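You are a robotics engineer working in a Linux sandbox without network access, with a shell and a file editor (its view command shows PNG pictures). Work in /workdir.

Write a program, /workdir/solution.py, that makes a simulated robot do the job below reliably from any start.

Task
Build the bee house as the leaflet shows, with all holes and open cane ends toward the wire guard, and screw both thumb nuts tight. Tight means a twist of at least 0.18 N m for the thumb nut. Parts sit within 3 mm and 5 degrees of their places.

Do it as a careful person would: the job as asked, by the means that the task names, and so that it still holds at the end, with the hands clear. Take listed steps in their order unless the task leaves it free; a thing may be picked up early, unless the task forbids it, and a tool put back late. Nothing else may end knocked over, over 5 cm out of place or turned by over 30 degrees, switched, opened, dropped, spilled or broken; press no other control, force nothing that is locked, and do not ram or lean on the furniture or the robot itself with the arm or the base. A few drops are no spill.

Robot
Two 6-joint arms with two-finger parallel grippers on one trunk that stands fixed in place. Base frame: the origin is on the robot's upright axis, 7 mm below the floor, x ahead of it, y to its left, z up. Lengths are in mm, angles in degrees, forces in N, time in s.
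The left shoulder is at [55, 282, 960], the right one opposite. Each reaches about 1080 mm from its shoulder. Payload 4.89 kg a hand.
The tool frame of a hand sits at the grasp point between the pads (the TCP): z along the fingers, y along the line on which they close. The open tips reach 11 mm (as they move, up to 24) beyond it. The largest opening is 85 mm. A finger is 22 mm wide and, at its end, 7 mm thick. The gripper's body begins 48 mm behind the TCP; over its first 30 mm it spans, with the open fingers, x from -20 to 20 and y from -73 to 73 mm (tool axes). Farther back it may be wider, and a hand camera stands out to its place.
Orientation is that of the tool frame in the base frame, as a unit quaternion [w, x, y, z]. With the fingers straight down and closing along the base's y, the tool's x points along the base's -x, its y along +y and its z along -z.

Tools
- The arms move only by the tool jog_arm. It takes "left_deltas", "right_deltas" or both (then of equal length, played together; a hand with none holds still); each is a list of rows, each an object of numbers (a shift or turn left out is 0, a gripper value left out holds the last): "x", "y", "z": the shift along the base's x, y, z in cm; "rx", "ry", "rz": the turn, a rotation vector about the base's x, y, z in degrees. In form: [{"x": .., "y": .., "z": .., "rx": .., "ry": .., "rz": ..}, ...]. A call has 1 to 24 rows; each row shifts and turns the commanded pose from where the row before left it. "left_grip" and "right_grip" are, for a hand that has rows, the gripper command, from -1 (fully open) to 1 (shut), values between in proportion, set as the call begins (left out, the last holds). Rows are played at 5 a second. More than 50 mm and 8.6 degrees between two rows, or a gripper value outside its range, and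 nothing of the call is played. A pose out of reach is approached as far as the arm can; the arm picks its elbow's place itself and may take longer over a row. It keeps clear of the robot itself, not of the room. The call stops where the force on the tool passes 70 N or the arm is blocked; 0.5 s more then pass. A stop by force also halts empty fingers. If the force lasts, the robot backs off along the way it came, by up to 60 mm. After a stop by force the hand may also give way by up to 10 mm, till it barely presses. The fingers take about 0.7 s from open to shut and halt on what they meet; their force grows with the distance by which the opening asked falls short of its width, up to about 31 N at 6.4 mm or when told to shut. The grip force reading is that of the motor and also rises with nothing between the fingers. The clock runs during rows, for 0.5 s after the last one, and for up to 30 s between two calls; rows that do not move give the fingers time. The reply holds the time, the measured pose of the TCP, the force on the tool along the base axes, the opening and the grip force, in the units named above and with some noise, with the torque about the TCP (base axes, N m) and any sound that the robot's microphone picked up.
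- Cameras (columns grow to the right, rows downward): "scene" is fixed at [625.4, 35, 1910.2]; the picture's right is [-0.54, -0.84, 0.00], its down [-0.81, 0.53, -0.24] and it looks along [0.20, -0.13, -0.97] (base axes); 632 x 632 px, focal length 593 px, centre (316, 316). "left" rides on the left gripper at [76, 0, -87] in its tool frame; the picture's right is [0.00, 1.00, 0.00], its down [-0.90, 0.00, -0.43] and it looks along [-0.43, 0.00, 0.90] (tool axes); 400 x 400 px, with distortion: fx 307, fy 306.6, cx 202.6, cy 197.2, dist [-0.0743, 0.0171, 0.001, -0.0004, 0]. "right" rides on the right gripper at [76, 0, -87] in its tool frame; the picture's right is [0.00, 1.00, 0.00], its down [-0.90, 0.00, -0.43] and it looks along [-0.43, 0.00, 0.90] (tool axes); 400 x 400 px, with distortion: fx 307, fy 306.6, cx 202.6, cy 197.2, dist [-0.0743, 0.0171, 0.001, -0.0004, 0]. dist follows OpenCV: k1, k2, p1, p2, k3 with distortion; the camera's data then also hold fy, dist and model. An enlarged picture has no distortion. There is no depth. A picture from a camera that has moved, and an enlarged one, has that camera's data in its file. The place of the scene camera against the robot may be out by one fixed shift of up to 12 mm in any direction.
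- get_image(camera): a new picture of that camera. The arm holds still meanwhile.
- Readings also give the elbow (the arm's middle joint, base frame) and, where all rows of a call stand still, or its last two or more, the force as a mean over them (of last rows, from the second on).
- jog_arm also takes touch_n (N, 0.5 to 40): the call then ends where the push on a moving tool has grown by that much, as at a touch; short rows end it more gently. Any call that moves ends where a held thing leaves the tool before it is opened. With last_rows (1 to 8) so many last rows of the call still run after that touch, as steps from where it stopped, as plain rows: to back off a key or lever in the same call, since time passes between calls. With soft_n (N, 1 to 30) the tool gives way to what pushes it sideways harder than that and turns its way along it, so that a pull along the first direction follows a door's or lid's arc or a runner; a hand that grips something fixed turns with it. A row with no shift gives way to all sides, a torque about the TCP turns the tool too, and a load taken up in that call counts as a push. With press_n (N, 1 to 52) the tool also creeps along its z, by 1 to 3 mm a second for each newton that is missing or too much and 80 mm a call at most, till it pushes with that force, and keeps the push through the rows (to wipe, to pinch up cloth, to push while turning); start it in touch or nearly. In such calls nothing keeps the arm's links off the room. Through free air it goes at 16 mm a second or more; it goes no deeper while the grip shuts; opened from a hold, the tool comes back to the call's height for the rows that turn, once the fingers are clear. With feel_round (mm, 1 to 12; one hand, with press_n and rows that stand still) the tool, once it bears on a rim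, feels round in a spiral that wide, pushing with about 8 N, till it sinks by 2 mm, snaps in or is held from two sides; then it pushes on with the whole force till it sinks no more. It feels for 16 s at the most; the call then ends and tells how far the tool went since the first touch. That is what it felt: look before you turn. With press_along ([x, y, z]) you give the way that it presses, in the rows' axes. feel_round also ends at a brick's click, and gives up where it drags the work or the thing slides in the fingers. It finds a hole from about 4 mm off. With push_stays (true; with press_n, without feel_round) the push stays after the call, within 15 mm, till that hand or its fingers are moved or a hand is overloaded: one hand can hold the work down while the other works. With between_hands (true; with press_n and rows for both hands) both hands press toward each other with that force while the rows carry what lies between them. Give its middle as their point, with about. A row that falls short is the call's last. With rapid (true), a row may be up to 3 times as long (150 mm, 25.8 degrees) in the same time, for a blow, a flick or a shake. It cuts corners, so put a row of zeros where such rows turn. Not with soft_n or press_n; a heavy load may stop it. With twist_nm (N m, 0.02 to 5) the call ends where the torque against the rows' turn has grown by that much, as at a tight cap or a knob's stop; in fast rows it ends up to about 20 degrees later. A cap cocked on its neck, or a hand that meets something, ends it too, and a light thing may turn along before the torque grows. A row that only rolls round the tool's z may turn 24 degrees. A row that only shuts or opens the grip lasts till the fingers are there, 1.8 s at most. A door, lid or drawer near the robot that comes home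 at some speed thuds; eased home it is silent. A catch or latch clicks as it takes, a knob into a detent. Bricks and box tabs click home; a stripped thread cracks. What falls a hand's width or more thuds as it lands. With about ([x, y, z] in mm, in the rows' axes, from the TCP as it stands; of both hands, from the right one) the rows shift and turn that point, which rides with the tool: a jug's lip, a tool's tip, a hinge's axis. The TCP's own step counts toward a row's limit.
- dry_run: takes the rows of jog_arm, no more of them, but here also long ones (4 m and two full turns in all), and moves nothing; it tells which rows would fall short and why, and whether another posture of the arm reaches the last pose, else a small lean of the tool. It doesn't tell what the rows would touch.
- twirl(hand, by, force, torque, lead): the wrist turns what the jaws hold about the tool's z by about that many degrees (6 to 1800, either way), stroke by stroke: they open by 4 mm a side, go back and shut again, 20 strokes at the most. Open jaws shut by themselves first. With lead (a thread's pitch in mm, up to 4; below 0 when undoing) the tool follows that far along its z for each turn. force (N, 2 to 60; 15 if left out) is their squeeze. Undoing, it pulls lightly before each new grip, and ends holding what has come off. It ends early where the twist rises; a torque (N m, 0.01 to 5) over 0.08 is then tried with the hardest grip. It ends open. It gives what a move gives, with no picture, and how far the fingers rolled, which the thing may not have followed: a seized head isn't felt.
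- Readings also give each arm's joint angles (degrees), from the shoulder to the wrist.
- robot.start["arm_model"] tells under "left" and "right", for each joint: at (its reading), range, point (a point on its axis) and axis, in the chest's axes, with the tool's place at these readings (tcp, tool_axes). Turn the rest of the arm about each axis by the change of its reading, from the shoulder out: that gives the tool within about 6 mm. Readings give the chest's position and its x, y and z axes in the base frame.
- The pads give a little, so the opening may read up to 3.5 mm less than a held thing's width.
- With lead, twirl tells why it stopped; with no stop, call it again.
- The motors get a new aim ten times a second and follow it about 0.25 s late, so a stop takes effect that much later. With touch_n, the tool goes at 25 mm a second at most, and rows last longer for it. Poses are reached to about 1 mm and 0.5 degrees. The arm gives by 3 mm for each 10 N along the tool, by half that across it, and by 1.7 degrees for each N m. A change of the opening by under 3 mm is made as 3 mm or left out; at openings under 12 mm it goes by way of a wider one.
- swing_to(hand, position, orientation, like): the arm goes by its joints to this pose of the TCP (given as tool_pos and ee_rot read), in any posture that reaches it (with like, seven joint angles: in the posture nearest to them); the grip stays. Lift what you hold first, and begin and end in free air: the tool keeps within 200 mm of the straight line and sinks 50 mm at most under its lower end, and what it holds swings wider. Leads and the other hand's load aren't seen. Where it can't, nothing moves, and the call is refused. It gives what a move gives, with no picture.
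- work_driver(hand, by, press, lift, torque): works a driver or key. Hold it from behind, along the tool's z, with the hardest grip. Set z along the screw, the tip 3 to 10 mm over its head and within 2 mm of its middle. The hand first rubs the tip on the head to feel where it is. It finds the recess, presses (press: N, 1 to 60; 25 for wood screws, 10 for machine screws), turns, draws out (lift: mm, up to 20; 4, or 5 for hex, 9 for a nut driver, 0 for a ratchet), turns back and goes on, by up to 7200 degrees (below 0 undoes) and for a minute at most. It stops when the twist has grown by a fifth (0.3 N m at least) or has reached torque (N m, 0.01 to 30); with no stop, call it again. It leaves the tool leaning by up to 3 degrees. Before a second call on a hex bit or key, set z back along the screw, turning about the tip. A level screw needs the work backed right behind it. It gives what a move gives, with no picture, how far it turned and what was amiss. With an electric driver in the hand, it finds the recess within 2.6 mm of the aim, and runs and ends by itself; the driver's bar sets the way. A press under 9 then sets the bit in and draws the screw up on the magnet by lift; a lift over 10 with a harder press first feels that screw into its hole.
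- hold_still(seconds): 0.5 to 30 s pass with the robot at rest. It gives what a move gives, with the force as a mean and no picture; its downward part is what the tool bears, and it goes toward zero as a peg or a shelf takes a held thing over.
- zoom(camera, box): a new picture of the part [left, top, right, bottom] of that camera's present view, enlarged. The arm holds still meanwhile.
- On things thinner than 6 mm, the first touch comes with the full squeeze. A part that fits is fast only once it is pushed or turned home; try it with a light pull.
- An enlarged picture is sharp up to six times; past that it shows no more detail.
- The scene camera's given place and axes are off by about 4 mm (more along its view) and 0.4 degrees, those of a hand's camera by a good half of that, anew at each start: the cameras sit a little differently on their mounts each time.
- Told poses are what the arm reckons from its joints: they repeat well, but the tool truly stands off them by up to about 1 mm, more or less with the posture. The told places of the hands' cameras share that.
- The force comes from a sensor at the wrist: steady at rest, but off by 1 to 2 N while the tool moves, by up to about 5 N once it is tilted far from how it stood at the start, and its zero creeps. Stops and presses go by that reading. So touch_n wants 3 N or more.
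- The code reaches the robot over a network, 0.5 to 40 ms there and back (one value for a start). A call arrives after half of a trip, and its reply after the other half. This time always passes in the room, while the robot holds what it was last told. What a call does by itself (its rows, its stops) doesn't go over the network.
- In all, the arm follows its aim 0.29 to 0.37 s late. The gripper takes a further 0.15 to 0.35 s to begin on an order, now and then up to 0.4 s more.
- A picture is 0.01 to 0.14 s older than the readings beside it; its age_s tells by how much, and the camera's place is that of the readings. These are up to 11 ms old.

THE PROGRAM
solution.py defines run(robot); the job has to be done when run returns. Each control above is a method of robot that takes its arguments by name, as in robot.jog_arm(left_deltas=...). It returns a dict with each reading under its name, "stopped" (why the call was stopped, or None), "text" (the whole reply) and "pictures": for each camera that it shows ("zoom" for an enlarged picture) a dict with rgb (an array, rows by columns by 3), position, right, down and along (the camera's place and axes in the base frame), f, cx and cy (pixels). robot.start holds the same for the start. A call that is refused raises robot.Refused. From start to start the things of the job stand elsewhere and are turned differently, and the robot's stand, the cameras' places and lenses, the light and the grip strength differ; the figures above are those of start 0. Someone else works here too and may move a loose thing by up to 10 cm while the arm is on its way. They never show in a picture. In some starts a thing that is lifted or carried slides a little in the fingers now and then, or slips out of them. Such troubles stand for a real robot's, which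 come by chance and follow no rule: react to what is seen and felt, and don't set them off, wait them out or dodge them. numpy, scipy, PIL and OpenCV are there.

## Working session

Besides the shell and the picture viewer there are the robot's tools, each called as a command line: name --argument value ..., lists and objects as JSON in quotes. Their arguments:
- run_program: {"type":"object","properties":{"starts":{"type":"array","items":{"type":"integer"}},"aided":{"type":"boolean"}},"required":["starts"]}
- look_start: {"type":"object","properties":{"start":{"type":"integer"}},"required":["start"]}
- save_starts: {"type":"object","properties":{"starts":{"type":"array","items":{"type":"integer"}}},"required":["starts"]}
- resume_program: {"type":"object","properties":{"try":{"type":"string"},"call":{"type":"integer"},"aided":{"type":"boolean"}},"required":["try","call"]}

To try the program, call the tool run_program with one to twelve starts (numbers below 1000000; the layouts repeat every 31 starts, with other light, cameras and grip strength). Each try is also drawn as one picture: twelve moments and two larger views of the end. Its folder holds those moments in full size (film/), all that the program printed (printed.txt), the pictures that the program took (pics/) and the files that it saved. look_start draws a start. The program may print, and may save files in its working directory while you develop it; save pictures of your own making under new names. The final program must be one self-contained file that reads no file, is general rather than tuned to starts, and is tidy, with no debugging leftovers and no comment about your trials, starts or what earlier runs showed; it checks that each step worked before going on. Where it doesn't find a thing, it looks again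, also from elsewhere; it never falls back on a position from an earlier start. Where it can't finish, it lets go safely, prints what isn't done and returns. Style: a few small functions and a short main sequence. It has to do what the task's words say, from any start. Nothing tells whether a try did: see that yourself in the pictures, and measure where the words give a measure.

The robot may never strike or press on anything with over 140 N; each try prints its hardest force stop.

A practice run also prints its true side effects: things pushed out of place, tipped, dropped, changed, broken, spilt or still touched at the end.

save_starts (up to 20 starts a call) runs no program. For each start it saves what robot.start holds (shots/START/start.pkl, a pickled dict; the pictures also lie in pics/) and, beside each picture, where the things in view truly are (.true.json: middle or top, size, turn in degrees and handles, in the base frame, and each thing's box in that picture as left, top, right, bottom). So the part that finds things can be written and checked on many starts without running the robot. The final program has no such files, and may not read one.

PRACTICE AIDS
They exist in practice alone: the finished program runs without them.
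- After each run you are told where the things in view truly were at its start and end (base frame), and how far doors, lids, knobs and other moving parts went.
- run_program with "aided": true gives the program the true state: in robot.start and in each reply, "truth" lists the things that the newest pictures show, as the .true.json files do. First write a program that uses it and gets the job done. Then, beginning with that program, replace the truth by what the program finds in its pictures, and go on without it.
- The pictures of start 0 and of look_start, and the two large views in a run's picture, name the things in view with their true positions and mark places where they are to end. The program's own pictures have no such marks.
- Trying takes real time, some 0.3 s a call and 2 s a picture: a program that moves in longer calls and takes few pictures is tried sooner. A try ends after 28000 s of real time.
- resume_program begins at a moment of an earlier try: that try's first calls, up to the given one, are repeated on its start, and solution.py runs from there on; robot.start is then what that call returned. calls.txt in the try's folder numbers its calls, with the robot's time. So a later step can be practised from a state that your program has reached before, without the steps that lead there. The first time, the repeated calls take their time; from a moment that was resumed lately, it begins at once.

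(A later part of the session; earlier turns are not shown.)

```bash
cd /workdir && wc -l src/*.py dev/*.py && cat dev/build.sh && cat src/10_geometry.py src/20_kit.py
```

```text
   157 src/10_geometry.py
   153 src/20_kit.py
   323 src/30_vision.py
   200 src/40_arm.py
   138 src/50_bench.py
   202 src/55_survey.py
   293 src/60_plan.py
   314 src/70_skills.py
    53 src/80_main.py
    60 dev/base0.py
    14 dev/coarse.py
   152 dev/dims.py
    12 dev/errs.py
    11 dev/ev.py
   102 dev/lib.py
    17 dev/mkresume.py
    21 dev/mont.py
    10 dev/moves.py
     7 dev/pics.py
    15 dev/show.py
    13 dev/state.py
    12 dev/tile.py
    21 dev/tr.py
    44 dev/wrap.py
  2344 total
#!/bin/bash
# build.sh final | dev [probe.py]
cd /workdir
if [ "$1" = final ]; then cat src/*.py | grep -v '^\s*note(' > solution.py; else cat src/*.py dev/state.py $2 dev/wrap.py > solution.py; fi
python -m py_compile solution.py && wc -l solution.py
"""Builds the bee house of the leaflet and screws its two thumb nuts tight.

Every part is known by its shape.  The shapes are fitted to the edges in the pictures, which
gives the places of the parts and the errors of the cameras' mounts.  For each step of the
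leaflet a grasp is chosen that is within reach and clear of everything else; the part is then
picked, measured in the hand, lowered by feel and looked at in its place.

Lengths are in mm, angles in degrees, forces in N; poses are 4 x 4 matrices in the base frame.
"""
from contextlib import suppress
from copy import copy
from functools import lru_cache
from itertools import product

import cv2
import numpy as np
from numpy.linalg import inv, norm
from scipy.spatial import ConvexHull
from scipy.spatial.transform import Rotation


class Trouble(Exception):
    """A step did not work out."""


# ------------------------------------------------------------------------------------ geometry

SIDES = (-1, 1)
UP = np.array([0.0, 0.0, 1.0])


def unit(v):
    return v / (norm(v, axis=-1, keepdims=True) + 1e-12)


def shift(x=0.0, y=0.0, z=0.0):
    T = np.eye(4)
    T[:3, 3] = x, y, z
    return T


def turn(x=0.0, y=0.0, z=0.0):
    T = np.eye(4)
    T[:3, :3] = cv2.Rodrigues(np.radians([float(x), float(y), float(z)]))[0]
    return T


def turn_of(T):
    return Rotation.from_matrix(T[:3, :3]).as_rotvec(degrees=True)


def placed(T, points):
    return points @ T[:3, :3].T + T[:3, 3]


def moved(T, step):
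    """T after a step [shift, turn] in base axes about its own origin."""
    return shift(*(T[:3, 3] + step[:3])) @ turn(*step[3:]) @ shift(*-T[:3, 3]) @ T


def step_between(A, B):
    return np.r_[B[:3, 3] - A[:3, 3], turn_of(B @ inv(A))]


def bearing(v):
    return np.degrees(np.arctan2(v[1], v[0]))


def wrapped(angle):
    return (angle + 180) % 360 - 180


def prism(outline, axis, low, high):
    return np.vstack([np.insert(np.array(outline, float), axis, end, axis=1) for end in (low, high)])


def box(x0, x1, y0, y1, z0, z1):
    return prism([(x0, y0), (x1, y0), (x1, y1), (x0, y1)], 2, z0, z1)


def ring(centre, radius, axis=2, count=20):
    a = np.arange(count) * 2 * np.pi / count
    return np.insert(radius * np.c_[np.cos(a), np.sin(a)], axis, 0, axis=1) + centre


def along(starts, ends, spacing=3.0):
    """Points on straight lines, each with the direction of its line."""
    counts = np.maximum(1, np.round(norm(ends - starts, axis=1) / spacing)).astype(int)
    line = np.repeat(np.arange(len(counts)), counts)
    part = np.concatenate([(np.arange(n) + 0.5) / n for n in counts])[:, None]
    return np.c_[starts[line] + part * (ends - starts)[line], unit(ends - starts)[line]]


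def around(loop):
    return along(loop, np.roll(loop, 1, axis=0))


def prism_edges(corners):
    low, high = np.split(corners, 2)
    return np.vstack([around(low), around(high), along(low, high)])


class Shape:
    """A rigid body made of convex prisms and of cylinders (end, other end, radius).

    marks are closed outlines on its faces, such as the rims of holes."""

    def __init__(self, prisms=(), cylinders=(), marks=()):
        self.cylinders = [(np.array(a, float), np.array(b, float), r) for a, b, r in cylinders]
        drums = [np.vstack([ring(end, r, np.argmax(abs(b - a)), 12) for end in (a, b)]) for a, b, r in self.cylinders]
        rims = [ring(end, 1.01 * r, np.argmax(abs(b - a))) for a, b, r in self.cylinders for end in (a, b)]
        solids = [*prisms, *drums]
        faces = [np.unique(ConvexHull(corners).equations.round(5), axis=0) for corners in solids]
        self.solids = [(f[:, :3].astype("f4"), f[:, 3:].astype("f4")) for f in faces]
        self.corners = np.vstack(solids)
        self.corners = self.corners[ConvexHull(self.corners).vertices]
        self.low, self.high = self.corners.min(0), self.corners.max(0)
        self.middle = (self.low + self.high) / 2
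        self.radius = norm(self.corners - self.middle, axis=1).max()
        self.wire = np.vstack([prism_edges(corners)[:, :3] for corners in solids])
        self.edges = np.vstack([self.outer(prism_edges(p)) for p in prisms] + [around(m) for m in [*marks, *rims]])

    def distance(self, points):
        """How far points are outside the body at least; below 0 inside."""
        columns = points.T.astype("f4")
        return np.min([(normals @ columns + offsets).max(0) for normals, offsets in self.solids], axis=0)

    def outer(self, edges):
        """Those edge points at which the whole body has a corner that juts out."""
        a = np.arange(24)[:, None, None] * np.pi / 12
        u = unit(np.cross(edges[:, 3:], [0.31, 0.57, 0.76]))
        probes = edges[:, :3] + 0.2 * (u * np.cos(a) + np.cross(edges[:, 3:], u) * np.sin(a))
        return edges[(self.distance(probes.reshape(-1, 3)).reshape(24, -1) < 0).sum(0) < 11]

    def hides(self, points, eye, margin):
        """Which points the body, grown by margin, hides from the eye; the eye's own casing hides nothing."""
        hidden, columns = np.zeros(len(points), bool), points.T.astype("f4")
        for normals, offsets in self.solids:
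            here, there = normals @ columns + offsets - margin, normals @ eye[:, None].astype("f4") + offsets - margin
            part = here / np.where(here == there, 1e-6, here - there)
            enters = np.where(here > 0, np.where(there > 0, 2, part), 0).max(0)
            hidden |= (there > 12).any() & (enters < np.where((here <= 0) & (there > 0), part, 1).min(0))
        return hidden

    def contours(self, eye):
        """The edge points [place, direction], with the sides that cylinders show to the eye."""
        edges = [self.edges]
        for a, b, r in self.cylinders:
            side = r * unit(np.cross(b - a, eye - a))
            edges.append(along(np.array([a + side, a - side]), np.array([b + side, b - side]), 2.0))
        return np.vstack(edges)

    def outline(self, eye):
        edges = self.contours(eye)
        return edges[~self.hides(edges[:, :3], eye, -0.1)]


# ------------------------------------------------------------------------------------- the kit
# A part's frame is that of the finished house: x along the ridge, y toward the back panel, z up.
# Its origin is in the middle of the underside; that of a cane is in the middle of its axis.

ROD_X, ROD_TOP = 91.0, 177.6
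FLOOR_TOP, SLOT_Y, SLOT_BOTTOM = 24.0, 58.0, 12.0
ROOF_TOP, NUT_TOP, PANEL_END, PANEL_TOP, RACK_PITCH = 42.0, 15.3, 95.0, 110.4, 33.0
UPRIGHT, TURNED, FLIPPED, TIPPED = np.eye(4), turn(z=180), turn(y=180), turn(x=90)
NOWHERE = np.eye(4)  # the pose of what has not been found: under the robot, in nothing's way
COLOURS = {  # the ranges of hue, of saturation and of brightness against the table's
    "red": (-12, 14, 0.33, 1, 0.3, 9), "wood": (14, 44, 0.22, 0.72, 0.36, 9), "yellow": (37, 66, 0.28, 1, 0.3, 9),
    "brass": (35, 82, 0.2, 1, 0.3, 9), "cane": (31, 64, 0.15, 0.68, 0.3, 9), "green": (58, 160, 0.13, 1, 0.2, 9),
    "blue": (192, 228, 0.26, 1, 0.3, 9), "paper": (0, 360, 0, 0.19, 1.12, 9), "dark": (0, 360, 0, 1, 0, 0.42)}


def spots(colour, xs, ys, zs):
    return [(colour, point) for point in product(xs, ys, zs)]


class Thing:
    """A shape with spots of known colour on it, and its pose T.

    twins are the turns that leave it the same, doubles those that leave it nearly so,
    and rests are the poses in which it can lie on a table."""

    def __init__(self, name, kind, shape, coloured, twins=(), doubles=(), rests=()):
        self.name, self.kind, self.shape, self.T = name, kind, shape, NOWHERE
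        self.colours = np.array([list(COLOURS).index(colour) for colour, _ in coloured], int)
        self.spots = np.array([point for _, point in coloured], float)
        self.twins, self.doubles = ([shift(*shape.middle) @ T @ shift(*-shape.middle) for T in (UPRIGHT, *turns)]
                                    for turns in (twins, doubles))
        self.rests = [shift(z=-placed(T, shape.corners)[:, 2].min()) @ T for T in (UPRIGHT, *rests)]
        self.seat = self.holder = self.source = None

    @property
    def middle(self):
        return placed(self.T, self.shape.middle)


def corners_of(things):
    return np.vstack([placed(thing.T, thing.shape.corners) for thing in things])


def put(things, T):
    """Move things as one, so that the first comes to the pose T."""
    move = T @ inv(things[0].T)
    for thing in things:
        thing.T = move @ thing.T


def pegs(end, centres, gaps, top):
    starts, ends = np.r_[-end, centres + gaps / 2], np.r_[centres - gaps / 2, end]
    return [box(x0, x1, 31 * s, 41 * s, 0, top) for x0, x1 in zip(starts, ends) for s in SIDES]


def make_floor():
    slots = [box(-95.7, 95.7, s * SLOT_Y - 5.1, s * SLOT_Y + 5.1, FLOOR_TOP, 0)[:4] for s in SIDES]
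    rods = [((s * ROD_X, 0, FLOOR_TOP - 5), (s * ROD_X, 0, ROD_TOP - 1), 3.0) for s in SIDES]
    shape = Shape([box(-115, 115, -75, 75, 0, FLOOR_TOP)], rods, slots)
    coloured = spots("wood", (-108, -70, -25, 25, 70, 108), (-69, -40, -14, 14, 40, 69), [FLOOR_TOP])
    return Thing("floor", "floor", shape, coloured, [TURNED])


def make_tray(colour, height, count, pitch, width, peg_top):
    nests = (np.arange(count) - (count - 1) / 2) * pitch
    solids = [box(-102, 102, -50, 50, 0, 8), box(-90, 90, 46.5, 50, 0, 17), *pegs(80, nests, width + 1.2, peg_top)]
    solids += [box(80 * s, 102 * s, -50, 50, 0, height) for s in SIDES]
    shape = Shape(solids, marks=[ring((s * ROD_X, 0, height), 3.95) for s in SIDES])
    coloured = spots(colour, (-94, 94), (-43, -25, 25, 43), [height]) + spots(colour, (-50, 0, 50), (-15, 15), [8])
    tray = Thing(f"{colour} tray", "tray", shape, coloured, doubles=[TURNED])
    tray.nests = nests
    return tray


def make_block():
    holes = [ring((x, -45, z), 3.8, 1, 12) for x, z in product((-16, 0, 16), (9.5, 24.5))]
    coloured = spots("wood", (-20, 0, 20), (-39, -13, 13, 39), (0, 34)) + spots("wood", (-26, 26), (-35, 0, 35), (12, 22))
    coloured += spots("dark", (-16, 0, 16), [-45], (9.5, 24.5)) + spots("wood", (-16, 0, 16), [45], (9.5, 24.5))
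    shape = Shape([box(-26, 26, -45, 45, 0, 34)], marks=holes)
    return Thing("drilled block", "block", shape, coloured, [FLIPPED], [TURNED], [turn(y=90), TIPPED, TIPPED @ TURNED])


def make_cane(name, radius):
    bore = ring((0, -45, 0), radius - 2, 1)[np.r_[1:10, 8:1:-1]]
    shape = Shape(cylinders=[((0, -45, 0), (0, 39, 0), radius), ((0, 39, 0), (0, 45, 0), radius)], marks=[bore])
    bands = [("cane", y) for y in (-41, -20, 0, 18, 35)] + [("green", 42)]
    coloured = [(colour, point) for colour, y in bands for point in ring((0, y, 0), radius, 1, 12)]
    return Thing(name, "cane", shape, coloured, doubles=[TURNED])


def make_panel(name, open_frame):
    solids, wires, twins = [box(-PANEL_END, PANEL_END, -4.5, 4.5, 0, PANEL_TOP)], [], [TURNED]
    coloured = spots("wood", (-85, -45, 0, 45, 85), [0], (0, PANEL_TOP)) + spots("wood", (-89, 89), (-4.5, 4.5), (30, 55, 80))
    coloured += spots("wood", (-60, 0, 60), (-4.5, 4.5), (13, 105))
    if open_frame:
        solids = [box(-PANEL_END, PANEL_END, -4.5, 4.5, *z) for z in ((0, 16), (100.4, PANEL_TOP))]
        solids += [box(83 * s, PANEL_END * s, -4.5, 4.5, 0, PANEL_TOP) for s in SIDES]
        wires = [np.array([(-80, 0, z), (80, 0, z)]) for z in (37.5, 58.5, 79.5)]
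    else:
        twins += [FLIPPED, FLIPPED @ TURNED]
    return Thing(name, "panel", Shape(solids, marks=wires), coloured, twins, [FLIPPED] * open_frame, [TIPPED])


def make_roof():
    solids = [prism([(-85, 0), (85, 0), (85, 7), (15, 28), (-15, 28), (-85, 7)], 0, -120, 120),
              box(-120, 120, -15, 15, 0, ROOF_TOP)]
    shape = Shape(solids, marks=[ring((s * ROD_X, 0, ROOF_TOP), 3.9) for s in SIDES])
    xs = (-112, -60, 0, 60, 112)
    coloured = spots("red", xs, (-78, 78), (0, 9.2)) + spots("red", xs, [0], (0, ROOF_TOP))
    return Thing("roof", "roof", shape, coloured, [TURNED])


def make_nut():
    shape = Shape(cylinders=[((0, 0, 5.3), (0, 0, NUT_TOP), 13.85), ((0, 0, 0), (0, 0, 5.3), 7.5)],
                  marks=[ring((0, 0, z), 4.0) for z in (0, NUT_TOP)])
    coloured = [("brass", point) for z in (5.3, NUT_TOP) for point in ring((0, 0, z), 10, 2, 8)]
    twins = [turn(z=yaw) for yaw in range(30, 360, 30)]
    return Thing("thumb nut", "nut", shape, coloured, twins, [FLIPPED], [TIPPED, FLIPPED])


def make_rack():
    solids = [box(-151, 151, -50, 50, 0, 6), *pegs(152, np.arange(-4, 5) * 33.0, 19.5, 11)]
    coloured = spots("wood", np.linspace(-145, 145, 11), (-44, 44), [6]) + spots("cane", np.arange(-4, 5) * 33, (-25, 25), [15])
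    return Thing("cane rack", "holder", Shape(solids), coloured)


def make_stand():
    coloured = spots("wood", (-100, -50, 0, 50, 100), (-35, 35), [20]) + spots("wood", (-80, 0, 80), (-22, 22), [114])
    return Thing("panel stand", "holder", Shape([box(-105, 105, -40, 40, 0, 20)]), coloured, doubles=[TURNED])


def make_leaflet():
    sheet = [("paper", (0.5 * s, y, 0.866 * s)) for y, s in product((-204, -100, 0, 100, 204), (5, 100, 200, 294))]
    return Thing("leaflet", "holder", Shape([prism([(0, 0), (150, 260), (150, 0)], 1, -210, 210)]), sheet)


def make_parts():
    """The parts in the leaflet's order, each with its seat on the floor."""
    layers = [(make_tray("green", 44, 2, 72, 52, 17), [make_block() for _ in range(2)]),
              (make_tray("yellow", 30, 4, 35, 18, 15.5), [make_cane("thick cane", 9.0) for _ in range(4)]),
              (make_tray("blue", 25, 5, 29, 13, 14.5), [make_cane("thin cane", 6.5) for _ in range(5)])]
    seats, height = [], FLOOR_TOP
    for tray, fillers in layers:
        seats.append((tray, shift(z=height)))
        seats += [(filler, shift(x, 0, height + 8 - filler.shape.low[2])) for filler, x in zip(fillers, tray.nests)]
        height += tray.shape.high[2]
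    seats += [(make_panel("wire guard", True), shift(0, -SLOT_Y, SLOT_BOTTOM)),
              (make_panel("back panel", False), shift(0, SLOT_Y, SLOT_BOTTOM)), (make_roof(), shift(z=height))]
    seats += [(make_nut(), shift(s * ROD_X, 0, height + ROOF_TOP)) for s in SIDES]
    for part, seat in seats:
        part.seat = seat
    return [part for part, _ in seats]
```

```bash
cd /workdir && cat src/30_vision.py
```

```text
# -------------------------------------------------------------------------------------- vision

ON_TABLE = np.array([8, 8, 0.01, 0.001, 0.001, 6])  # how far a fit is likely to shift and turn a thing
AT_ANY_HEIGHT = np.array([8, 8, 10, 0.001, 0.001, 6])
ANYHOW = np.array([8, 8, 8, 5, 5, 6])
COARSE, FINE, CLOSE = (5, 3, 2, 1.2), (3, 2.5, 1.5, 0.8, 0.6), (1.2, 0.8, 0.6, 0.5)  # how far fits look for edges
FOUND, SURE = 0.4, 0.6  # the least merit of a true match, and one that no false match reaches


def told_pose(picture):
    T = shift(*picture["position"])
    T[:3, :3] = Rotation.from_matrix(np.c_[picture["right"], picture["down"], picture["along"]]).as_matrix()
    return T


class Camera:
    """A camera, fixed or on an arm.  T is how it truly sits against its told place."""

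    def __init__(self, robot, name, arm=None):
        self.robot, self.name, self.arm, self.T = robot, name, arm, np.eye(4)
        self.lens, self.cast = robot.start["pictures"][name], None
        self.fixing = inv(self.carrier()) @ told_pose(self.lens)

    def carrier(self):
        return self.arm.T if self.arm else np.eye(4)

    def balanced(self, image):
        """The image as a multiple of the grey that the table showed in the first one."""
        if self.cast is None:
            colours = image[::4, ::4].reshape(-1, 3)
            greys = colours[(colours.min(1) > 0.72 * colours.max(1)) & (colours.max(1) < 235)]
            self.cast = np.median(greys[greys[:, 2] >= np.percentile(greys[:, 2], 65)], axis=0)
        return image / self.cast

    def picture(self, points=None, margin=0.0):
        """An enlarged picture of the points with a margin, or of the whole view."""
        size = len(self.lens["rgb"])
        low, high = np.zeros(2), np.full(2, size)
        if points is not None:
            q = placed(inv(self.carrier() @ self.fixing @ self.T), points)
            depth = np.maximum(q[:, 2:], 10)
            rays = np.clip([(q[:, :2] + s * margin) / depth for s in SIDES], -1, 1).reshape(-1, 2)
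            rays *= 1 + self.lens.get("dist", [0])[0] * (rays ** 2).sum(1, keepdims=True)
            pixels = np.clip(rays * self.lens["f"] + [self.lens["cx"], self.lens["cy"]], 0, size)
            low, high = pixels.min(0), pixels.max(0)
        half = max(size / 12, *(high - low) / 2)
        middle = np.clip((low + high) / 2, half, size - half)
        return self.robot.zoom(camera=self.name, box=np.r_[middle - half, middle + half].tolist())["pictures"]["zoom"]


class View:
    """One picture, with its camera and the things that may hide each other in it."""

    def __init__(self, picture, camera, things):
        self.camera, self.things, self.f, self.told = camera, things, picture["f"], told_pose(picture)
        self.centre = np.array([picture["cx"], picture["cy"]]) - 0.5
        self.image = cv2.GaussianBlur(picture["rgb"].astype("f4"), (0, 0), 0.8)
        self.size = np.array(self.image.shape[1::-1])
        hue, saturation, value = cv2.split(cv2.cvtColor(camera.balanced(self.image), cv2.COLOR_RGB2HSV))
        self.masks = np.array([((hue - h0) % 360 <= h1 - h0) & (saturation >= s0) & (saturation <= s1)
                               & (value >= v0) & (value <= v1) for h0, h1, s0, s1, v0, v1 in COLOURS.values()])
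        self.masks[list(COLOURS).index("brass")] |= self.masks[list(COLOURS).index("paper")]  # brass may glare
        self.known = np.zeros(self.image.shape[:2], "u1")
        self.gaps = self.edge_distances()

    def ignore(self, things):
        """Let the edges of these things no longer count as a sign of anything else."""
        for thing in things:
            for edge in placed_edges(thing.T, Sight(self, thing).edges):
                ends, scale = self.pixels(edge[:3] + np.outer(SIDES, edge[3:]))
                cv2.polylines(self.known, [ends.round().astype("i4")], False, 1, max(2, round(2.5 / scale[0])))
        self.gaps = self.edge_distances()

    def edge_distances(self):
        """For each of 12 directions, how far each pixel is from an edge that runs that way."""
        dx, dy = cv2.Sobel(self.image, -1, 1, 0), cv2.Sobel(self.image, -1, 0, 1)
        across = np.degrees(np.arctan2(2 * (dx * dy).sum(2), (dx * dx - dy * dy).sum(2))) / 2
        edge = cv2.Canny(self.image.astype("u1"), 22, 45, L2gradient=True) > 255 * self.known
        away = [~(edge & (abs((across - way) % 180 - 90) < 20)) for way in range(0, 180, 15)]
        return np.array([cv2.distanceTransform(a.astype("u1"), cv2.DIST_L2, 3) for a in away])

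    @property
    def T(self):
        return self.told @ self.camera.T

    def pixels(self, points):
        """The pixels of points, and the size of a pixel at each."""
        q = placed(inv(self.T), points)
        scale = np.maximum(q[..., 2], 1) / self.f
        return q[..., :2] / scale[..., None] + self.centre, scale

    def ways(self, edges):
        return unit(self.pixels(edges[:, :3] + 0.1 * edges[:, 3:])[0] - self.pixels(edges[:, :3])[0])

    def inside(self, pixels, border=4):
        return ((pixels >= border) & (pixels < self.size - 1 - border)).all(-1)

    def read(self, maps, layers, points, outside):
        pixels = self.pixels(points)[0]
        u, v = np.moveaxis(np.clip(pixels + 0.5, 0, self.size - 1).astype(int), -1, 0)
        return np.where(self.inside(pixels, 0), maps[layers, v, u], outside)

    def shows(self, points, thing, own_margin=None):
        shown = self.inside(self.pixels(points)[0])
        for other in self.things:
            if other is not thing:
                shown[shown] = ~hidden_by(other, points[shown], self.T[:3, 3], -1 if other.kind == "robot" else 0.3)
        if own_margin is not None:
            shown[shown] = ~hidden_by(thing, points[shown], self.T[:3, 3], own_margin)
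        return shown


def hidden_by(thing, points, eye, margin):
    rays = unit(points - eye)
    hidden = norm(np.cross(rays, thing.middle - eye), axis=1) < thing.shape.radius + 3
    if hidden.any():
        back = inv(thing.T)
        hidden[hidden] = thing.shape.hides(placed(back, points[hidden]), placed(back, eye), margin)
    return hidden


def placed_edges(T, edges):
    return np.c_[placed(T, edges[:, :3]), edges[:, 3:] @ T[:3, :3].T]


class Sight:
    """The edges of one thing in one view, and where the picture has them."""

    def __init__(self, view, thing):
        self.view, self.thing = view, thing
        edges = thing.shape.outline(placed(inv(thing.T), view.T[:3, 3]))
        self.edges = edges[view.shows(placed(thing.T, edges[:, :3]), thing)]
        self.trust = np.where(self.edges[:, 2] < thing.shape.low[2] + 0.1, 0.3, 1.0)

    def match(self, reach):
        """Look across each edge for the nearest strong change of colour, about reach mm far."""
        edges = placed_edges(self.thing.T, self.edges)
        pixels, scale = self.view.pixels(edges[:, :3])
        way = self.view.ways(edges)
        self.normal, self.width = way[:, ::-1] * [1, -1], max(1.5, reach / np.median(scale))
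        steps = np.arange(-2 * self.width - 1, 2 * self.width + 1.1, 0.5)
        line = pixels[:, None] + self.normal[:, None] * steps[:, None]
        colour = np.mean([cv2.remap(self.view.image, (line + k * way[:, None]).astype("f4"), None, cv2.INTER_CUBIC,
                                    borderMode=cv2.BORDER_REPLICATE) for k in (-1.2, 0, 1.2)], axis=0)
        slope = norm(colour[:, 2:] - colour[:, :-2], axis=2)
        before, here, after = slope[:, :-2], slope[:, 1:-1], slope[:, 2:]
        merit = ((here > before) & (here >= after) & (here > 5)) * here * np.exp(-0.5 * (steps[2:-2] / self.width) ** 2)
        best = np.arange(len(edges)), merit.argmax(1)
        fine = 0.25 * (before - after)[best] / np.minimum((before - 2 * here + after)[best], -1e-6)
        self.found = merit[best] > 0
        self.target = pixels + self.normal * (self.found * (steps[2:-2][best[1]] + fine))[:, None]

    def misses(self):
        """How many pixels each edge point is off, and how that grows as the point shifts."""
        points = placed(self.thing.T, self.edges[:, :3])
        pixels, scale = self.view.pixels(points)
        depth = -((pixels - self.view.centre) * self.normal).sum(1) / self.view.f
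        growth = np.c_[self.normal, depth] / scale[:, None] @ self.view.T[:3, :3].T
        return ((pixels - self.target) * self.normal).sum(1), points, growth, scale

    def hits(self):
        """For each edge point, whether the picture has an edge there."""
        self.match(0.8)
        miss, points, _, scale = self.misses()
        known = self.view.read(self.view.known[None], 0, points, 0)
        return self.found & (abs(miss) < np.maximum(1.0, 0.6 / scale)) & (known == 0)


def sights_of(pairs):
    return [sight for sight in (Sight(*pair) for pair in pairs) if len(sight.edges) > 5]


def merit_of(views, things):
    """From 0 to 1: how well the things' edges and colours match the views."""
    hits, tints = [hit for sight in sights_of(product(views, things)) for hit in sight.hits()], []
    for view, thing in product(views, things):
        points = placed(thing.T, thing.spots)
        shown = view.shows(points, thing, -0.5)
        tints += list(view.read(view.masks, thing.colours[shown], points[shown], 0))
    return sum(hits) / (len(hits) + 8) * (sum(tints) + 0.5) / (len(tints) + 1)


def fit(pairs, freedoms, reaches=FINE):
    """Move things and camera mounts till the edges of the (view, thing) pairs match the pictures.

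    A freedom is (bodies that move as one, the frame they move in, the likely size of the move)."""
    sights = sights_of(pairs)
    stiffness = np.concatenate([spread for _, _, spread in freedoms]) ** -2.0
    total = np.zeros(len(stiffness))
    for reach, softness in product(reaches, (0.9, 0.5, 0.35)):
        H, b = np.diag(stiffness), stiffness * total
        for sight in sights:
            if softness == 0.9:
                sight.match(reach)
            miss, points, growth, scale = sight.misses()
            J = np.hstack([((sight.thing in bodies) - (sight.view.camera in bodies))
                           * levers(sight.view.T if frame is None else frame, points, growth)
                           for bodies, frame, _ in freedoms])
            weight = sight.found * sight.trust / (1 + (miss / (softness * sight.width)) ** 2) ** 2 / (1 + (0.4 / scale) ** 2)
            H, b = H + J.T @ (J * weight[:, None]), b + J.T @ (weight * miss)
        change = -np.linalg.solve(H, b)
        total += change
        for (bodies, frame, _), step in zip(freedoms, change.reshape(-1, 6)):
            move = shift(*step[:3]) @ turn(*step[3:])
            for body in bodies:
                body.T = body.T @ move if frame is None else frame @ move @ inv(frame) @ body.T


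def levers(frame, points, growth):
    return np.c_[growth @ frame[:3, :3], np.radians(np.cross(points - frame[:3, 3], growth) @ frame[:3, :3])]


def features(things, T, eye):
    """Some edge points and coloured spots that the eye would see with the first thing at T."""
    move = T @ inv(things[0].T)
    eye = placed(inv(move), eye)
    edges = np.vstack([placed_edges(t.T, t.shape.contours(placed(inv(t.T), eye))) for t in things])
    edges = edges[::1 + len(edges) // 260]
    points = np.vstack([edges[:, :3]] + [placed(t.T, t.spots) for t in things])
    shown = ~np.any([hidden_by(t, points, eye, -0.5) for t in things], axis=0)
    lines, dots = shown[:len(edges)], shown[len(edges):]
    colours = np.concatenate([t.colours for t in things])
    return placed_edges(move, edges[lines]), placed(move, points[len(edges):][dots]), colours[dots]


def edge_score(view, edges, shifts, slack):
    """For each shift, how well the edges lie within slack of like edges in the picture."""
    there = placed_edges(shift(*shifts.mean(0)), edges)
    ways = np.round(bearing(view.ways(there).T) / 15).astype(int) % 12
    gaps = view.read(view.gaps, ways, edges[:, :3] + shifts[:, None], 999) * view.pixels(there[:, :3])[1]
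    return np.maximum(0, 1 - gaps / slack).sum(1) / (len(edges) + 1)


def guesses(views, things, poses, shifts, slack):
    """Score the things at each pose and shift by colours and edges; the best shift of each pose."""
    found = []
    for T in poses:
        seen = [(view, *features(things, T, view.T[:3, 3] - shifts.mean(0))) for view in views]
        tints = np.hstack([view.read(view.masks, colours, dots + shifts[:, None], 0.5) for view, _, dots, colours in seen])
        tint = tints.sum(1) / max(1, tints.shape[1])
        likely = np.flatnonzero(tint > max(0.5, tint.max() - 0.25))
        if len(likely):
            score = tint[likely] ** 2 * sum(edge_score(view, edges, shifts[likely], slack) for view, edges, _, _ in seen)
            found.append((score.max(), shift(*shifts[likely[score.argmax()]]) @ T))
    return found


def keep_best(things, found):
    """Leave the things at the best of some (merit, pose) and return that merit."""
    merit, T = max(found, key=lambda guess: guess[0], default=(0.0, things[0].T))
    put(things, T)
    return merit


def refined(views, things, T, spread, reaches=FINE):
    """Fit the things, beginning at the pose T.  Returns (merit, pose)."""
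    put(things, T)
    fit(product(views, things), [(things, shift(*things[0].middle) @ turn(z=bearing(T[:3, 0])), spread)], reaches)
    return merit_of(views, things), things[0].T


def best_guess(views, things, found, spread=ON_TABLE, reaches=COARSE):
    """Fit the best few guesses, leave the things at the best of those and return its merit."""
    chosen, corners = [], things[0].shape.corners
    for _, T in sorted(found, key=lambda guess: -guess[0]):
        if len(chosen) < 4 and all(abs(placed(T - other, corners)).max() > 10 for other in chosen):
            chosen.append(T)
    return keep_best(things, [refined(views, things, T, spread, reaches) for T in chosen])


def grid(xs, ys, zs=(0.0,)):
    return np.stack(np.meshgrid(xs, ys, zs), -1).reshape(-1, 3).astype(float)


def likely_places(view, thing, rest, table, stacked):
    """Where the thing's colour shows over the bare table or, if stacked, on top of other things."""
    step = 3 if thing.kind in ("nut", "cane") else 5
    places = grid(np.arange(400, 1300, step), np.arange(-830, 830, step), table + np.arange(0, 170 if stacked else 1, 2 * step))
    tops = places + UP * np.median(placed(rest, thing.spots)[:, 2])
    main = np.flatnonzero(np.bincount(thing.colours) > len(thing.colours) / 4)
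    mask = cv2.dilate(view.masks[main].any(0).astype("u1"), np.ones((5, 5)))
    likely = view.read(mask[None], 0, tops, 0) > 0
    places, tops = places[likely], tops[likely]
    gaps = np.full(len(places), 99.0)
    for other in view.things:
        near = norm(places - other.middle, axis=1) < other.shape.radius + 50
        if other.name not in ("robot", "leaflet"):
            gaps[near] = np.minimum(gaps[near], other.shape.distance(placed(inv(other.T), places[near])))
    likely = (places[:, 2] == table) | (gaps < 0.3 * thing.shape.radius) if stacked else gaps > 5
    likely[likely] = view.shows(tops[likely], thing)
    return places[likely]


def search_table(view, things, rest, table, stacked=False):
    """Search all of the table that the view shows, away from the things that are known already."""
    first = things[0]
    span = 1 if first.kind == "nut" and abs(rest[2, 2]) > 0.5 else 180 if first.kind in ("roof", "floor", "tray", "holder") else 360
    poses = [turn(z=yaw - 90) @ rest for yaw in range(0, span, 4)]
    put(things, NOWHERE)
    places = likely_places(view, first, rest, table, stacked)
    cells = np.unique(places // [200, 200, 9999], axis=0, return_inverse=True)[1].ravel()
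    groups = [places[cells == cell] for cell in set(cells) if (cells == cell).sum() > 6]
    found = [guess for group in groups for guess in guesses([view], things, poses, group, 8)]
    return best_guess([view], things, found, ANYHOW if stacked else ON_TABLE)


def search_near(views, things, spread=ON_TABLE):
    """Search level, within 35 mm of where the things are thought to be."""
    poses = [moved(things[0].T, np.r_[0, 0, 0, 0, 0, yaw]) for yaw in np.arange(-6, 7, 2)]
    offsets = np.linspace(-35, 35, 29)
    return best_guess(views, things, guesses(views, things, poses, grid(offsets, offsets), 6), spread)


def search_freely(views, things):
    """Search at any height and tilt, by ever smaller random steps."""
    thing, random = things[0], np.random.default_rng(0)
    middle, angles = shift(*thing.shape.middle), {"cane": [22, 0, 14], "nut": [25, 25, 0]}.get(thing.kind, [18, 18, 18])
    for size in (1, 1, 0.7, 0.5, 0.35, 0.25, 0.15):
        turns = np.vstack([0 * UP, random.uniform(-size, size, (30, 3)) * angles])
        poses = [thing.T @ middle @ turn(*t) @ inv(middle) for t in turns]
        found = guesses(views, things, poses, random.uniform(-size, size, (1500, 3)) * 25, 1 + 8 * size)
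        keep_best(things, found)
    return best_guess(views, things, found, ANYHOW)
```

```bash
cd /workdir && cat src/40_arm.py src/50_bench.py
```

```text
# ---------------------------------------------------------------------------------------- arms

DOWN = turn(y=180)
ROW_UNITS = np.array([10, 10, 10, 1, 1, 1])
UPPER_ARM, FOREARM, WRIST_OFFSET, WRIST_LINK, HAND_LENGTH = 425.0, 392.0, 134.0, 100.0, 242.0
LINKS = [Shape(cylinders=[((0, 0, -65), (0, 0, length), radius)])
         for length, radius in ((UPPER_ARM + 60, 75), (FOREARM + 60, 68), (WRIST_OFFSET + 55, 66), (WRIST_LINK + 55, 66), (110, 48))]


def tip_of(width):
    """How far the finger tips reach beyond the TCP at an opening."""
    return np.sqrt(57.49 ** 2 - (width / 2 - 5.7) ** 2) - 33


@lru_cache(None)
def hand_shape(width):
    h, t = width / 2, tip_of(width)
    finger = [(11, [(h, t), (h + 6.6, t), (h + 6.6, t - 37.5), (h, t - 37.5)]),
              (7.5, [(h + 5, t - 6.3), (h + 11.1, t - 6.3), (h + 13.1, t - 11.3), (h + 13.1, t - 38), (h + 5, t - 38)]),
              (14, [(h + 1, t - 38), (h + 14, t - 38), (h + 32, t - 45), (h + 38, t - 60), (h / 2, t - 60)]),
              (18, [(h / 2, t - 60), (h + 38, t - 60), (64 + h / 5, -66), (64 + h / 5, -92), (5, -92)])]
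    solids = [prism([(s * y, z) for y, z in outline], 0, -x, x) for x, outline in finger for s in SIDES]
    solids += [prism([(-20, -48), (20, -48), (42, -80), (42, -100), (-42, -100), (-42, -80)], 0, -20, 20),
               prism([(63, -92), (84, -82), (100, -106), (78, -117)], 1, -15, 15),
               prism([(30, -118), (72, -98), (76, -106), (30, -128)], 1, -6, 6), box(-56, -30, -17, 17, -122, -83)]
    return Shape(solids, [((0, 0, -135), (0, 0, -97), 38.5)])


@lru_cache(None)
def pad_shape(width):
    """The pads as the hand's own camera sees them."""
    h, t = width / 2, tip_of(width)
    outline = [(-11, t - 37.5), (11, t - 37.5), (11, t - 4), (7, t), (-7, t), (-11, t - 4)]
    return Shape([prism(outline, 1, s * h, s * (h + 1.6)) for s in SIDES],
                 marks=[box(11, 11, s * (h + 1.6), s * (h + 6.7), t - 37.5, t - 4)[[1, 2, 6, 5]] for s in SIDES])


def body(shape, T):
    """A passing stand-in for a piece of the robot or for what it carries."""
    thing = Thing("robot", "robot", shape, [])
    thing.T = T
    return thing


def pointing(start, end, y=(0.31, 0.57, 0.76)):
    z = unit(end - start)
    x = unit(np.cross(y, z))
    return np.vstack([np.c_[x, np.cross(z, x), z, start], [0, 0, 0, 1]])


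def line(A, B, pace=45.0, long_way=False):
    """Eased poses from A to B.  What is level at both ends stays level."""
    q = Rotation.from_matrix((B @ inv(A))[:3, :3]).as_quat()
    yaw = wrapped(2 * bearing(q[[3, 2]]))
    tilt, way = turn_of(turn(z=-yaw) @ B @ inv(A)), B[:3, 3] - A[:3, 3]
    yaw -= long_way * np.copysign(360, yaw)
    count = int(max(norm(way) / pace, np.hypot(yaw, norm(tilt)) / min(8.2, pace / 3)))
    parts = np.cumsum([0.3, 0.7, *[1] * count, 0.6, 0.3, 0.1]) / (count + 2)
    return [moved(moved(A, np.r_[part * way, part * tilt]), np.r_[0, 0, 0, 0, 0, part * yaw]) for part in parts]


class Arm:
    """One arm: its readings, the pose it was last sent to (aim) and the thing it holds."""

    def __init__(self, robot, name):
        self.robot, self.name, self.held, self.grasp = robot, name, None, None
        self.shoulder = np.add(robot.start["chest position"], robot.start["arm_model"][name]["point"][0])
        self.side = np.sign(self.shoulder[1])
        self.home = shift(*self.shoulder + [310, 30 * self.side, -90]) @ DOWN
        self.read(robot.start)
        self.aim = self.T
        self.camera = Camera(robot, name, self)

    def read(self, reply):
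        self.T = shift(*reply[f"{self.name}_tool_pos"])
        self.T[:3, :3] = Rotation.from_quat(np.roll(reply[f"{self.name}_ee_rot"], -1)).as_matrix()
        self.force, self.torque = (np.array(reply[f"{self.name}_ft_{what}"]) for what in ("force", "torque"))
        self.width = float(np.clip(reply[f"{self.name}_grip_width"], 0, 86))
        if self.held:
            self.held.T = self.T @ inv(self.grasp)

    @property
    def at_home(self):
        return norm(self.T[:3, 3] - self.home[:3, 3]) < 10

    def wrist_of(self, T):
        """For tool poses: the wrist's three joints from the forearm on, and the elbow's axis."""
        last = T[..., :3, 3] - HAND_LENGTH * T[..., :3, 2]
        x, y, _ = np.moveaxis(last - self.shoulder, -1, 0)
        heading = np.arctan2(y, x) + self.side * np.arcsin(WRIST_OFFSET / np.maximum(np.hypot(x, y), WRIST_OFFSET))
        axis = np.stack([-np.sin(heading), np.cos(heading), 0 * heading], -1)
        middle = last - WRIST_LINK * unit(np.cross(T[..., :3, 2], axis))
        return middle + self.side * WRIST_OFFSET * axis, middle, last, axis

    def spin_of(self, T):
        _, middle, last, _ = self.wrist_of(T)
        return bearing([((middle - last) * T[..., :3, k]).sum(-1) for k in (0, 1)])

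    def elbow_of(self, wrist, axis):
        way, span = unit(wrist - self.shoulder), norm(wrist - self.shoulder, axis=-1, keepdims=True)
        foot = np.minimum(UPPER_ARM, (UPPER_ARM ** 2 - FOREARM ** 2 + span ** 2) / (2 * span))
        return self.shoulder + foot * way + np.sqrt(UPPER_ARM ** 2 - foot ** 2) * np.cross(way, axis)

    def spare_reach(self, T):
        """How much farther the arm could stretch at tool poses; below 0 where it can't take them."""
        def pitch(link):
            return bearing([np.cross(link, axis)[..., 2], link[..., 2]])

        first, middle, last, axis = self.wrist_of(T)
        span, bend = first - self.shoulder, pitch(last - middle) - pitch(first - self.elbow_of(first, axis))
        easy = (abs(self.spin_of(T)) < 171) & (abs((axis * T[..., :3, 2]).sum(-1)) < 0.9)
        easy &= (bend < 177) & (np.cross(span, axis)[..., 2] > 150)
        return np.where(easy, UPPER_ARM + FOREARM - 7 - norm(span, axis=-1), -999.0)

    def drawn_in(self, T):
        """The pose, shifted level toward the shoulder as far as the arm's length demands."""
        span = self.wrist_of(T)[0] - self.shoulder
        excess = norm(span[:2]) - np.sqrt(max(0, (UPPER_ARM + FOREARM - 7.5) ** 2 - span[2] ** 2))
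        return shift(*-max(0, excess) * unit(span[:2])) @ T

    def bodies(self, T=None, width=None):
        """The hand and the links at a tool pose."""
        T, width = self.T if T is None else T, self.width if width is None else width
        first, middle, last, axis = self.wrist_of(T)
        elbow = self.elbow_of(first, axis)
        ends = [(self.shoulder + middle - first, elbow + middle - first), (elbow, first), (first, middle), (middle, last),
                (last, T[:3, 3])]
        return [body(hand_shape(round(width)), T)] + [body(link, pointing(*end)) for link, end in zip(LINKS, ends)]

    def rows(self, poses):
        """The arguments that send the arm through the poses."""
        rows = []
        for T in poses:
            row = (step_between(self.aim, T) / ROW_UNITS).round(2)
            rows.append(dict(zip(("x", "y", "z", "rx", "ry", "rz"), row.tolist())))
            self.aim = moved(self.aim, row * ROW_UNITS)
        return {f"{self.name}_deltas": rows}

    def jog(self, poses, width=None, **options):
        """Go through the poses, five a second.  Returns why the arm stopped short, or None."""
        if width is not None:
            options[f"{self.name}_grip"] = float(np.clip(1 - 2 * width / 85, -1, 1))
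        for start in range(0, len(poses), 24):
            reply = self.robot.jog_arm(**self.rows(poses[start:start + 24]), **options)
            self.read(reply)
            if reply["stopped"]:
                self.aim = self.T
                if "left the tool" in reply["stopped"]:
                    self.held = None
                    raise Trouble(f"something slipped out of the {self.name} hand")
                return reply["stopped"]
        return None

    def move(self, poses, width=None):
        """Go through the poses in free air."""
        stop = self.jog(poses + poses[-1:], width)
        if stop or norm(self.T[:3, 3] - self.aim[:3, 3]) > 6:
            self.aim = self.T
            raise Trouble(f"the {self.name} arm stopped short ({stop})")

    def grip(self, width):
        self.jog([self.aim], width)

    def rise(self, height):
        """Go straight up, slowly at first."""
        first, top = (self.drawn_in(shift(z=z) @ self.aim) for z in (min(height, 25), height))
        self.move(line(self.aim, first, 8)[:-2] + line(first, top, 16)[1:])

    def let_go(self, opening, height):
        self.held = None
        self.grip(max(opening, self.width + 4))
        self.rise(height)

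    def rub(self, poses):
        """Go through the poses pressing lightly down, and lift off."""
        stop = self.jog([self.aim] * 2 + poses, press_n=7, press_along=[0, 0, -1])
        self.jog(line(self.aim, shift(z=15) @ self.aim, 6))
        self.aim = self.T
        if stop:
            raise Trouble(f"the {self.name} arm stopped short ({stop})")

    def settle(self, T):
        """Come to a pose as closely as the joints' play allows, by dropping onto it anew."""
        self.move(line(self.aim, T, 20))
        points = placed(inv(self.grasp), self.held.shape.corners * [0.8, 0.8, 0]) if self.held else np.zeros((1, 3))
        for k in range(6):
            if norm((placed(self.T, points) - placed(T, points))[:, :2], axis=1).max() < 0.6 + 0.05 * k:
                break
            self.move([shift(z=4) @ self.aim, moved(self.aim, 0.5 * step_between(self.T, T))])
        note('settled', k, step_between(self.T, T))

    def lower(self, depth, force=5.0):
        """Go down by feel.  Returns how much of the depth was left at the touch."""
        goal = self.T[2, 3] - depth
        heights = np.r_[np.arange(depth, 9, -5.0)[1:], np.arange(min(8, depth - 1), 0, -2.0), 0]
        self.jog([shift(z=height - depth) @ self.aim for height in heights], touch_n=force)
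        note('lowered', depth, 'left', self.T[2, 3] - goal, self.force, self.torque)
        return self.T[2, 3] - goal


# ------------------------------------------------------------------------------------ the bench

def gap_between(a, b, far):
    """Roughly the distance between two things, up to far."""
    for one, other in ((a, b), (b, a)):
        T, low, high = inv(other.T) @ one.T, other.shape.low - far, other.shape.high + far
        corners = placed(T, one.shape.corners)
        if (corners.min(0) > high).any() or (corners.max(0) < low).any():
            break
        points = placed(T, one.shape.wire)
        far = other.shape.distance(points[((points > low) & (points < high)).all(1)]).min(initial=far)
        if far <= 0:
            break
    return far


def clearance(bodies, obstacles, far):
    middles, radii = np.reshape([o.middle for o in obstacles], (-1, 3)), np.array([o.shape.radius for o in obstacles])
    for one in bodies:
        for near in np.flatnonzero(norm(middles - one.middle, axis=1) < radii + one.shape.radius + far):
            far = gap_between(one, obstacles[near], far) if far > 0 else far
    return far


class Bench:
    """The robot and all that is known of the things on its table."""

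    def __init__(self, robot):
        self.robot, self.scene = robot, Camera(robot, "scene")
        self.arms = [Arm(robot, "left"), Arm(robot, "right")]
        self.floor, self.rack, self.stand, self.leaflet = make_floor(), make_rack(), make_stand(), make_leaflet()
        self.parts = make_parts()
        self.things = [self.leaflet, self.floor, self.rack, self.stand, *self.parts]
        self.table = 740.0  # a usual height, till it has been measured
        self.area = self.edge = None

    def mark_area(self):
        """The table surely reaches as far as the things on it stand."""
        feet = corners_of(self.things)[:, :2]
        self.area = Shape([prism(feet[ConvexHull(feet).vertices], 2, -9, 9)])

    def of_kind(self, *kinds):
        return [thing for kind in kinds for thing in self.things if thing.kind == kind]

    def lot(self, thing):
        """The thing and all that rests in it."""
        return [thing] + [part for part in self.parts if part.holder is thing]

    @property
    def house(self):
        return self.lot(self.floor)

    def obstacles(self, *leaving_out):
        leaving_out += tuple(arm.held for arm in self.arms)
        return [thing for thing in self.things if thing not in leaving_out]

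    def supports(self, thing):
        """Whether the thing would rest on something, neither floating nor sunk into the table."""
        height = corners_of([thing])[:, 2].min() - self.table
        return height > -3 and clearance([thing], self.obstacles(*self.lot(thing)), min(height, 3)) < 3

    def room(self, arm, T, width, obstacles, load=None, far=20.0):
        """How far the arm at a pose, with a load (thing, grasp), keeps off obstacles and table."""
        bodies = arm.bodies(T, width)
        far = min(far, *(placed(b.T, b.shape.corners)[:, 2].min() - self.table for b in bodies))
        return clearance(bodies + ([body(load[0].shape, T @ inv(load[1]))] if load else []), obstacles, far)

    def route(self, arm, A, B, width, obstacles, load=None):
        """The lowest clear way up, across and down from one tool pose to another, or None."""
        def clear(poses, margin):
            return all(self.room(arm, T, width, obstacles, load, margin) >= margin for T in poses)

        margins = [self.room(arm, T, width, obstacles, load, 16) for T in (A, B)]
        margins = min(margins[0], 0.7 * margins[0]) - 0.5, max(0, 0.7 * margins[1] - 0.5)
        for lift, long_way in sorted(product(range(0, 330, 30), (False, True)), key=lambda way: way[0] + 400 * way[1]):
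            above = [shift(z=max(A[2, 3], B[2, 3]) + lift - T[2, 3]) @ T for T in (A, B)]
            tops = [arm.drawn_in(T) for T in above]
            legs = [(A, above[0], False), (*tops, long_way), (above[1], B, False)]
            up, across, down = ([arm.drawn_in(T) for T in line(P, Q, 20, way)] for P, Q, way in legs)
            if ((arm.spare_reach(np.array(across)) > -5).all() and clear(tops + across, 16)
                    and clear(up, margins[0]) and clear(down, margins[1])):
                return [arm.drawn_in(T) for P, Q, way in legs if not np.allclose(P, Q) for T in line(P, Q, 42, way)] + [B]
        return None

    def in_the_way(self, arm):
        others = [other for other in self.arms if other is not arm]
        return [thing for thing in self.things if thing is not arm.held] + [b for other in others for b in other.bodies()]

    def travel(self, arm, T, width=None):
        """Take the arm to a pose, and its fingers to an opening, around everything else."""
        load = arm.held and (arm.held, arm.grasp)
        way = self.route(arm, arm.aim, T, max(arm.width, width or 0), self.in_the_way(arm), load)
        if way is None:
            raise Trouble(f"there is no clear way for the {arm.name} arm")
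        arm.move(way, width)

    def jog_both(self, paths, **options):
        """Take each arm through its poses, both at once."""
        rows = {name: rows for arm, poses in paths.items() for name, rows in arm.rows(poses).items()}
        reply = self.robot.jog_arm(**rows, **options)
        note('both', reply["stopped"], reply["text"].splitlines()[-1])
        for arm in paths:
            arm.read(reply)
            note('  ', arm.name, step_between(arm.aim, arm.T), arm.force)
            arm.aim = arm.T

    def park(self, sparing=None):
        """Draw the idle arms back from the table."""
        for arm in self.arms:
            if arm is not sparing and not arm.held and not arm.at_home:
                self.travel(arm, arm.home)

    def look(self, camera, points=None, margin=15.0):
        robot = [b for arm in self.arms for b in arm.bodies()]
        return View(camera.picture(points, margin), camera, self.things + robot)

    def view_from_hand(self, things, arms, liking, margin):
        """Look at things from the free viewpoint whose line of sight is liked best."""
        corners, choices = corners_of(things), []
        middle = (corners.min(0) + corners.max(0)) / 2
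        distance = max(200, 1.7 * norm(corners - middle, axis=1).max() + 50)
        for arm, yaw, lean, farther in product(arms, range(0, 360, 15), (-25, 0, 20, 40), (0, 60, 130)):
            camera = turn(z=yaw) @ DOWN @ turn(y=-lean) @ arm.camera.fixing
            sight = camera[:3, :3] @ unit(np.array([0, -0.1, 1]))
            camera[:3, 3] = middle - (distance + farther) * sight
            T = camera @ inv(arm.camera.fixing)
            effort = norm(turn_of(T @ inv(arm.T))) / 400 + norm(middle - arm.shoulder) / 300 + farther / 200 + (lean > 20)
            if arm.spare_reach(T) > 0 and abs(arm.spin_of(T)) < 150:
                hidden = np.any([hidden_by(t, corners, camera[:3, 3], -3) for t in self.obstacles(*things)], axis=0)
                choices.append((effort + 3 * hidden.mean() - liking(sight), arm, T))
        for _, arm, T in sorted(choices, key=lambda choice: choice[0]):
            busy = [b for other in self.arms if other.held for b in [other.held, *other.bodies()]]
            if self.room(arm, T, 85, self.obstacles() + busy, far=40) >= 40:
                self.park(arm)
                self.travel(arm, T, 85)
                return self.look(arm.camera, corners, margin)
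        raise Trouble(f"no hand can get a view of the {things[0].name}")
```

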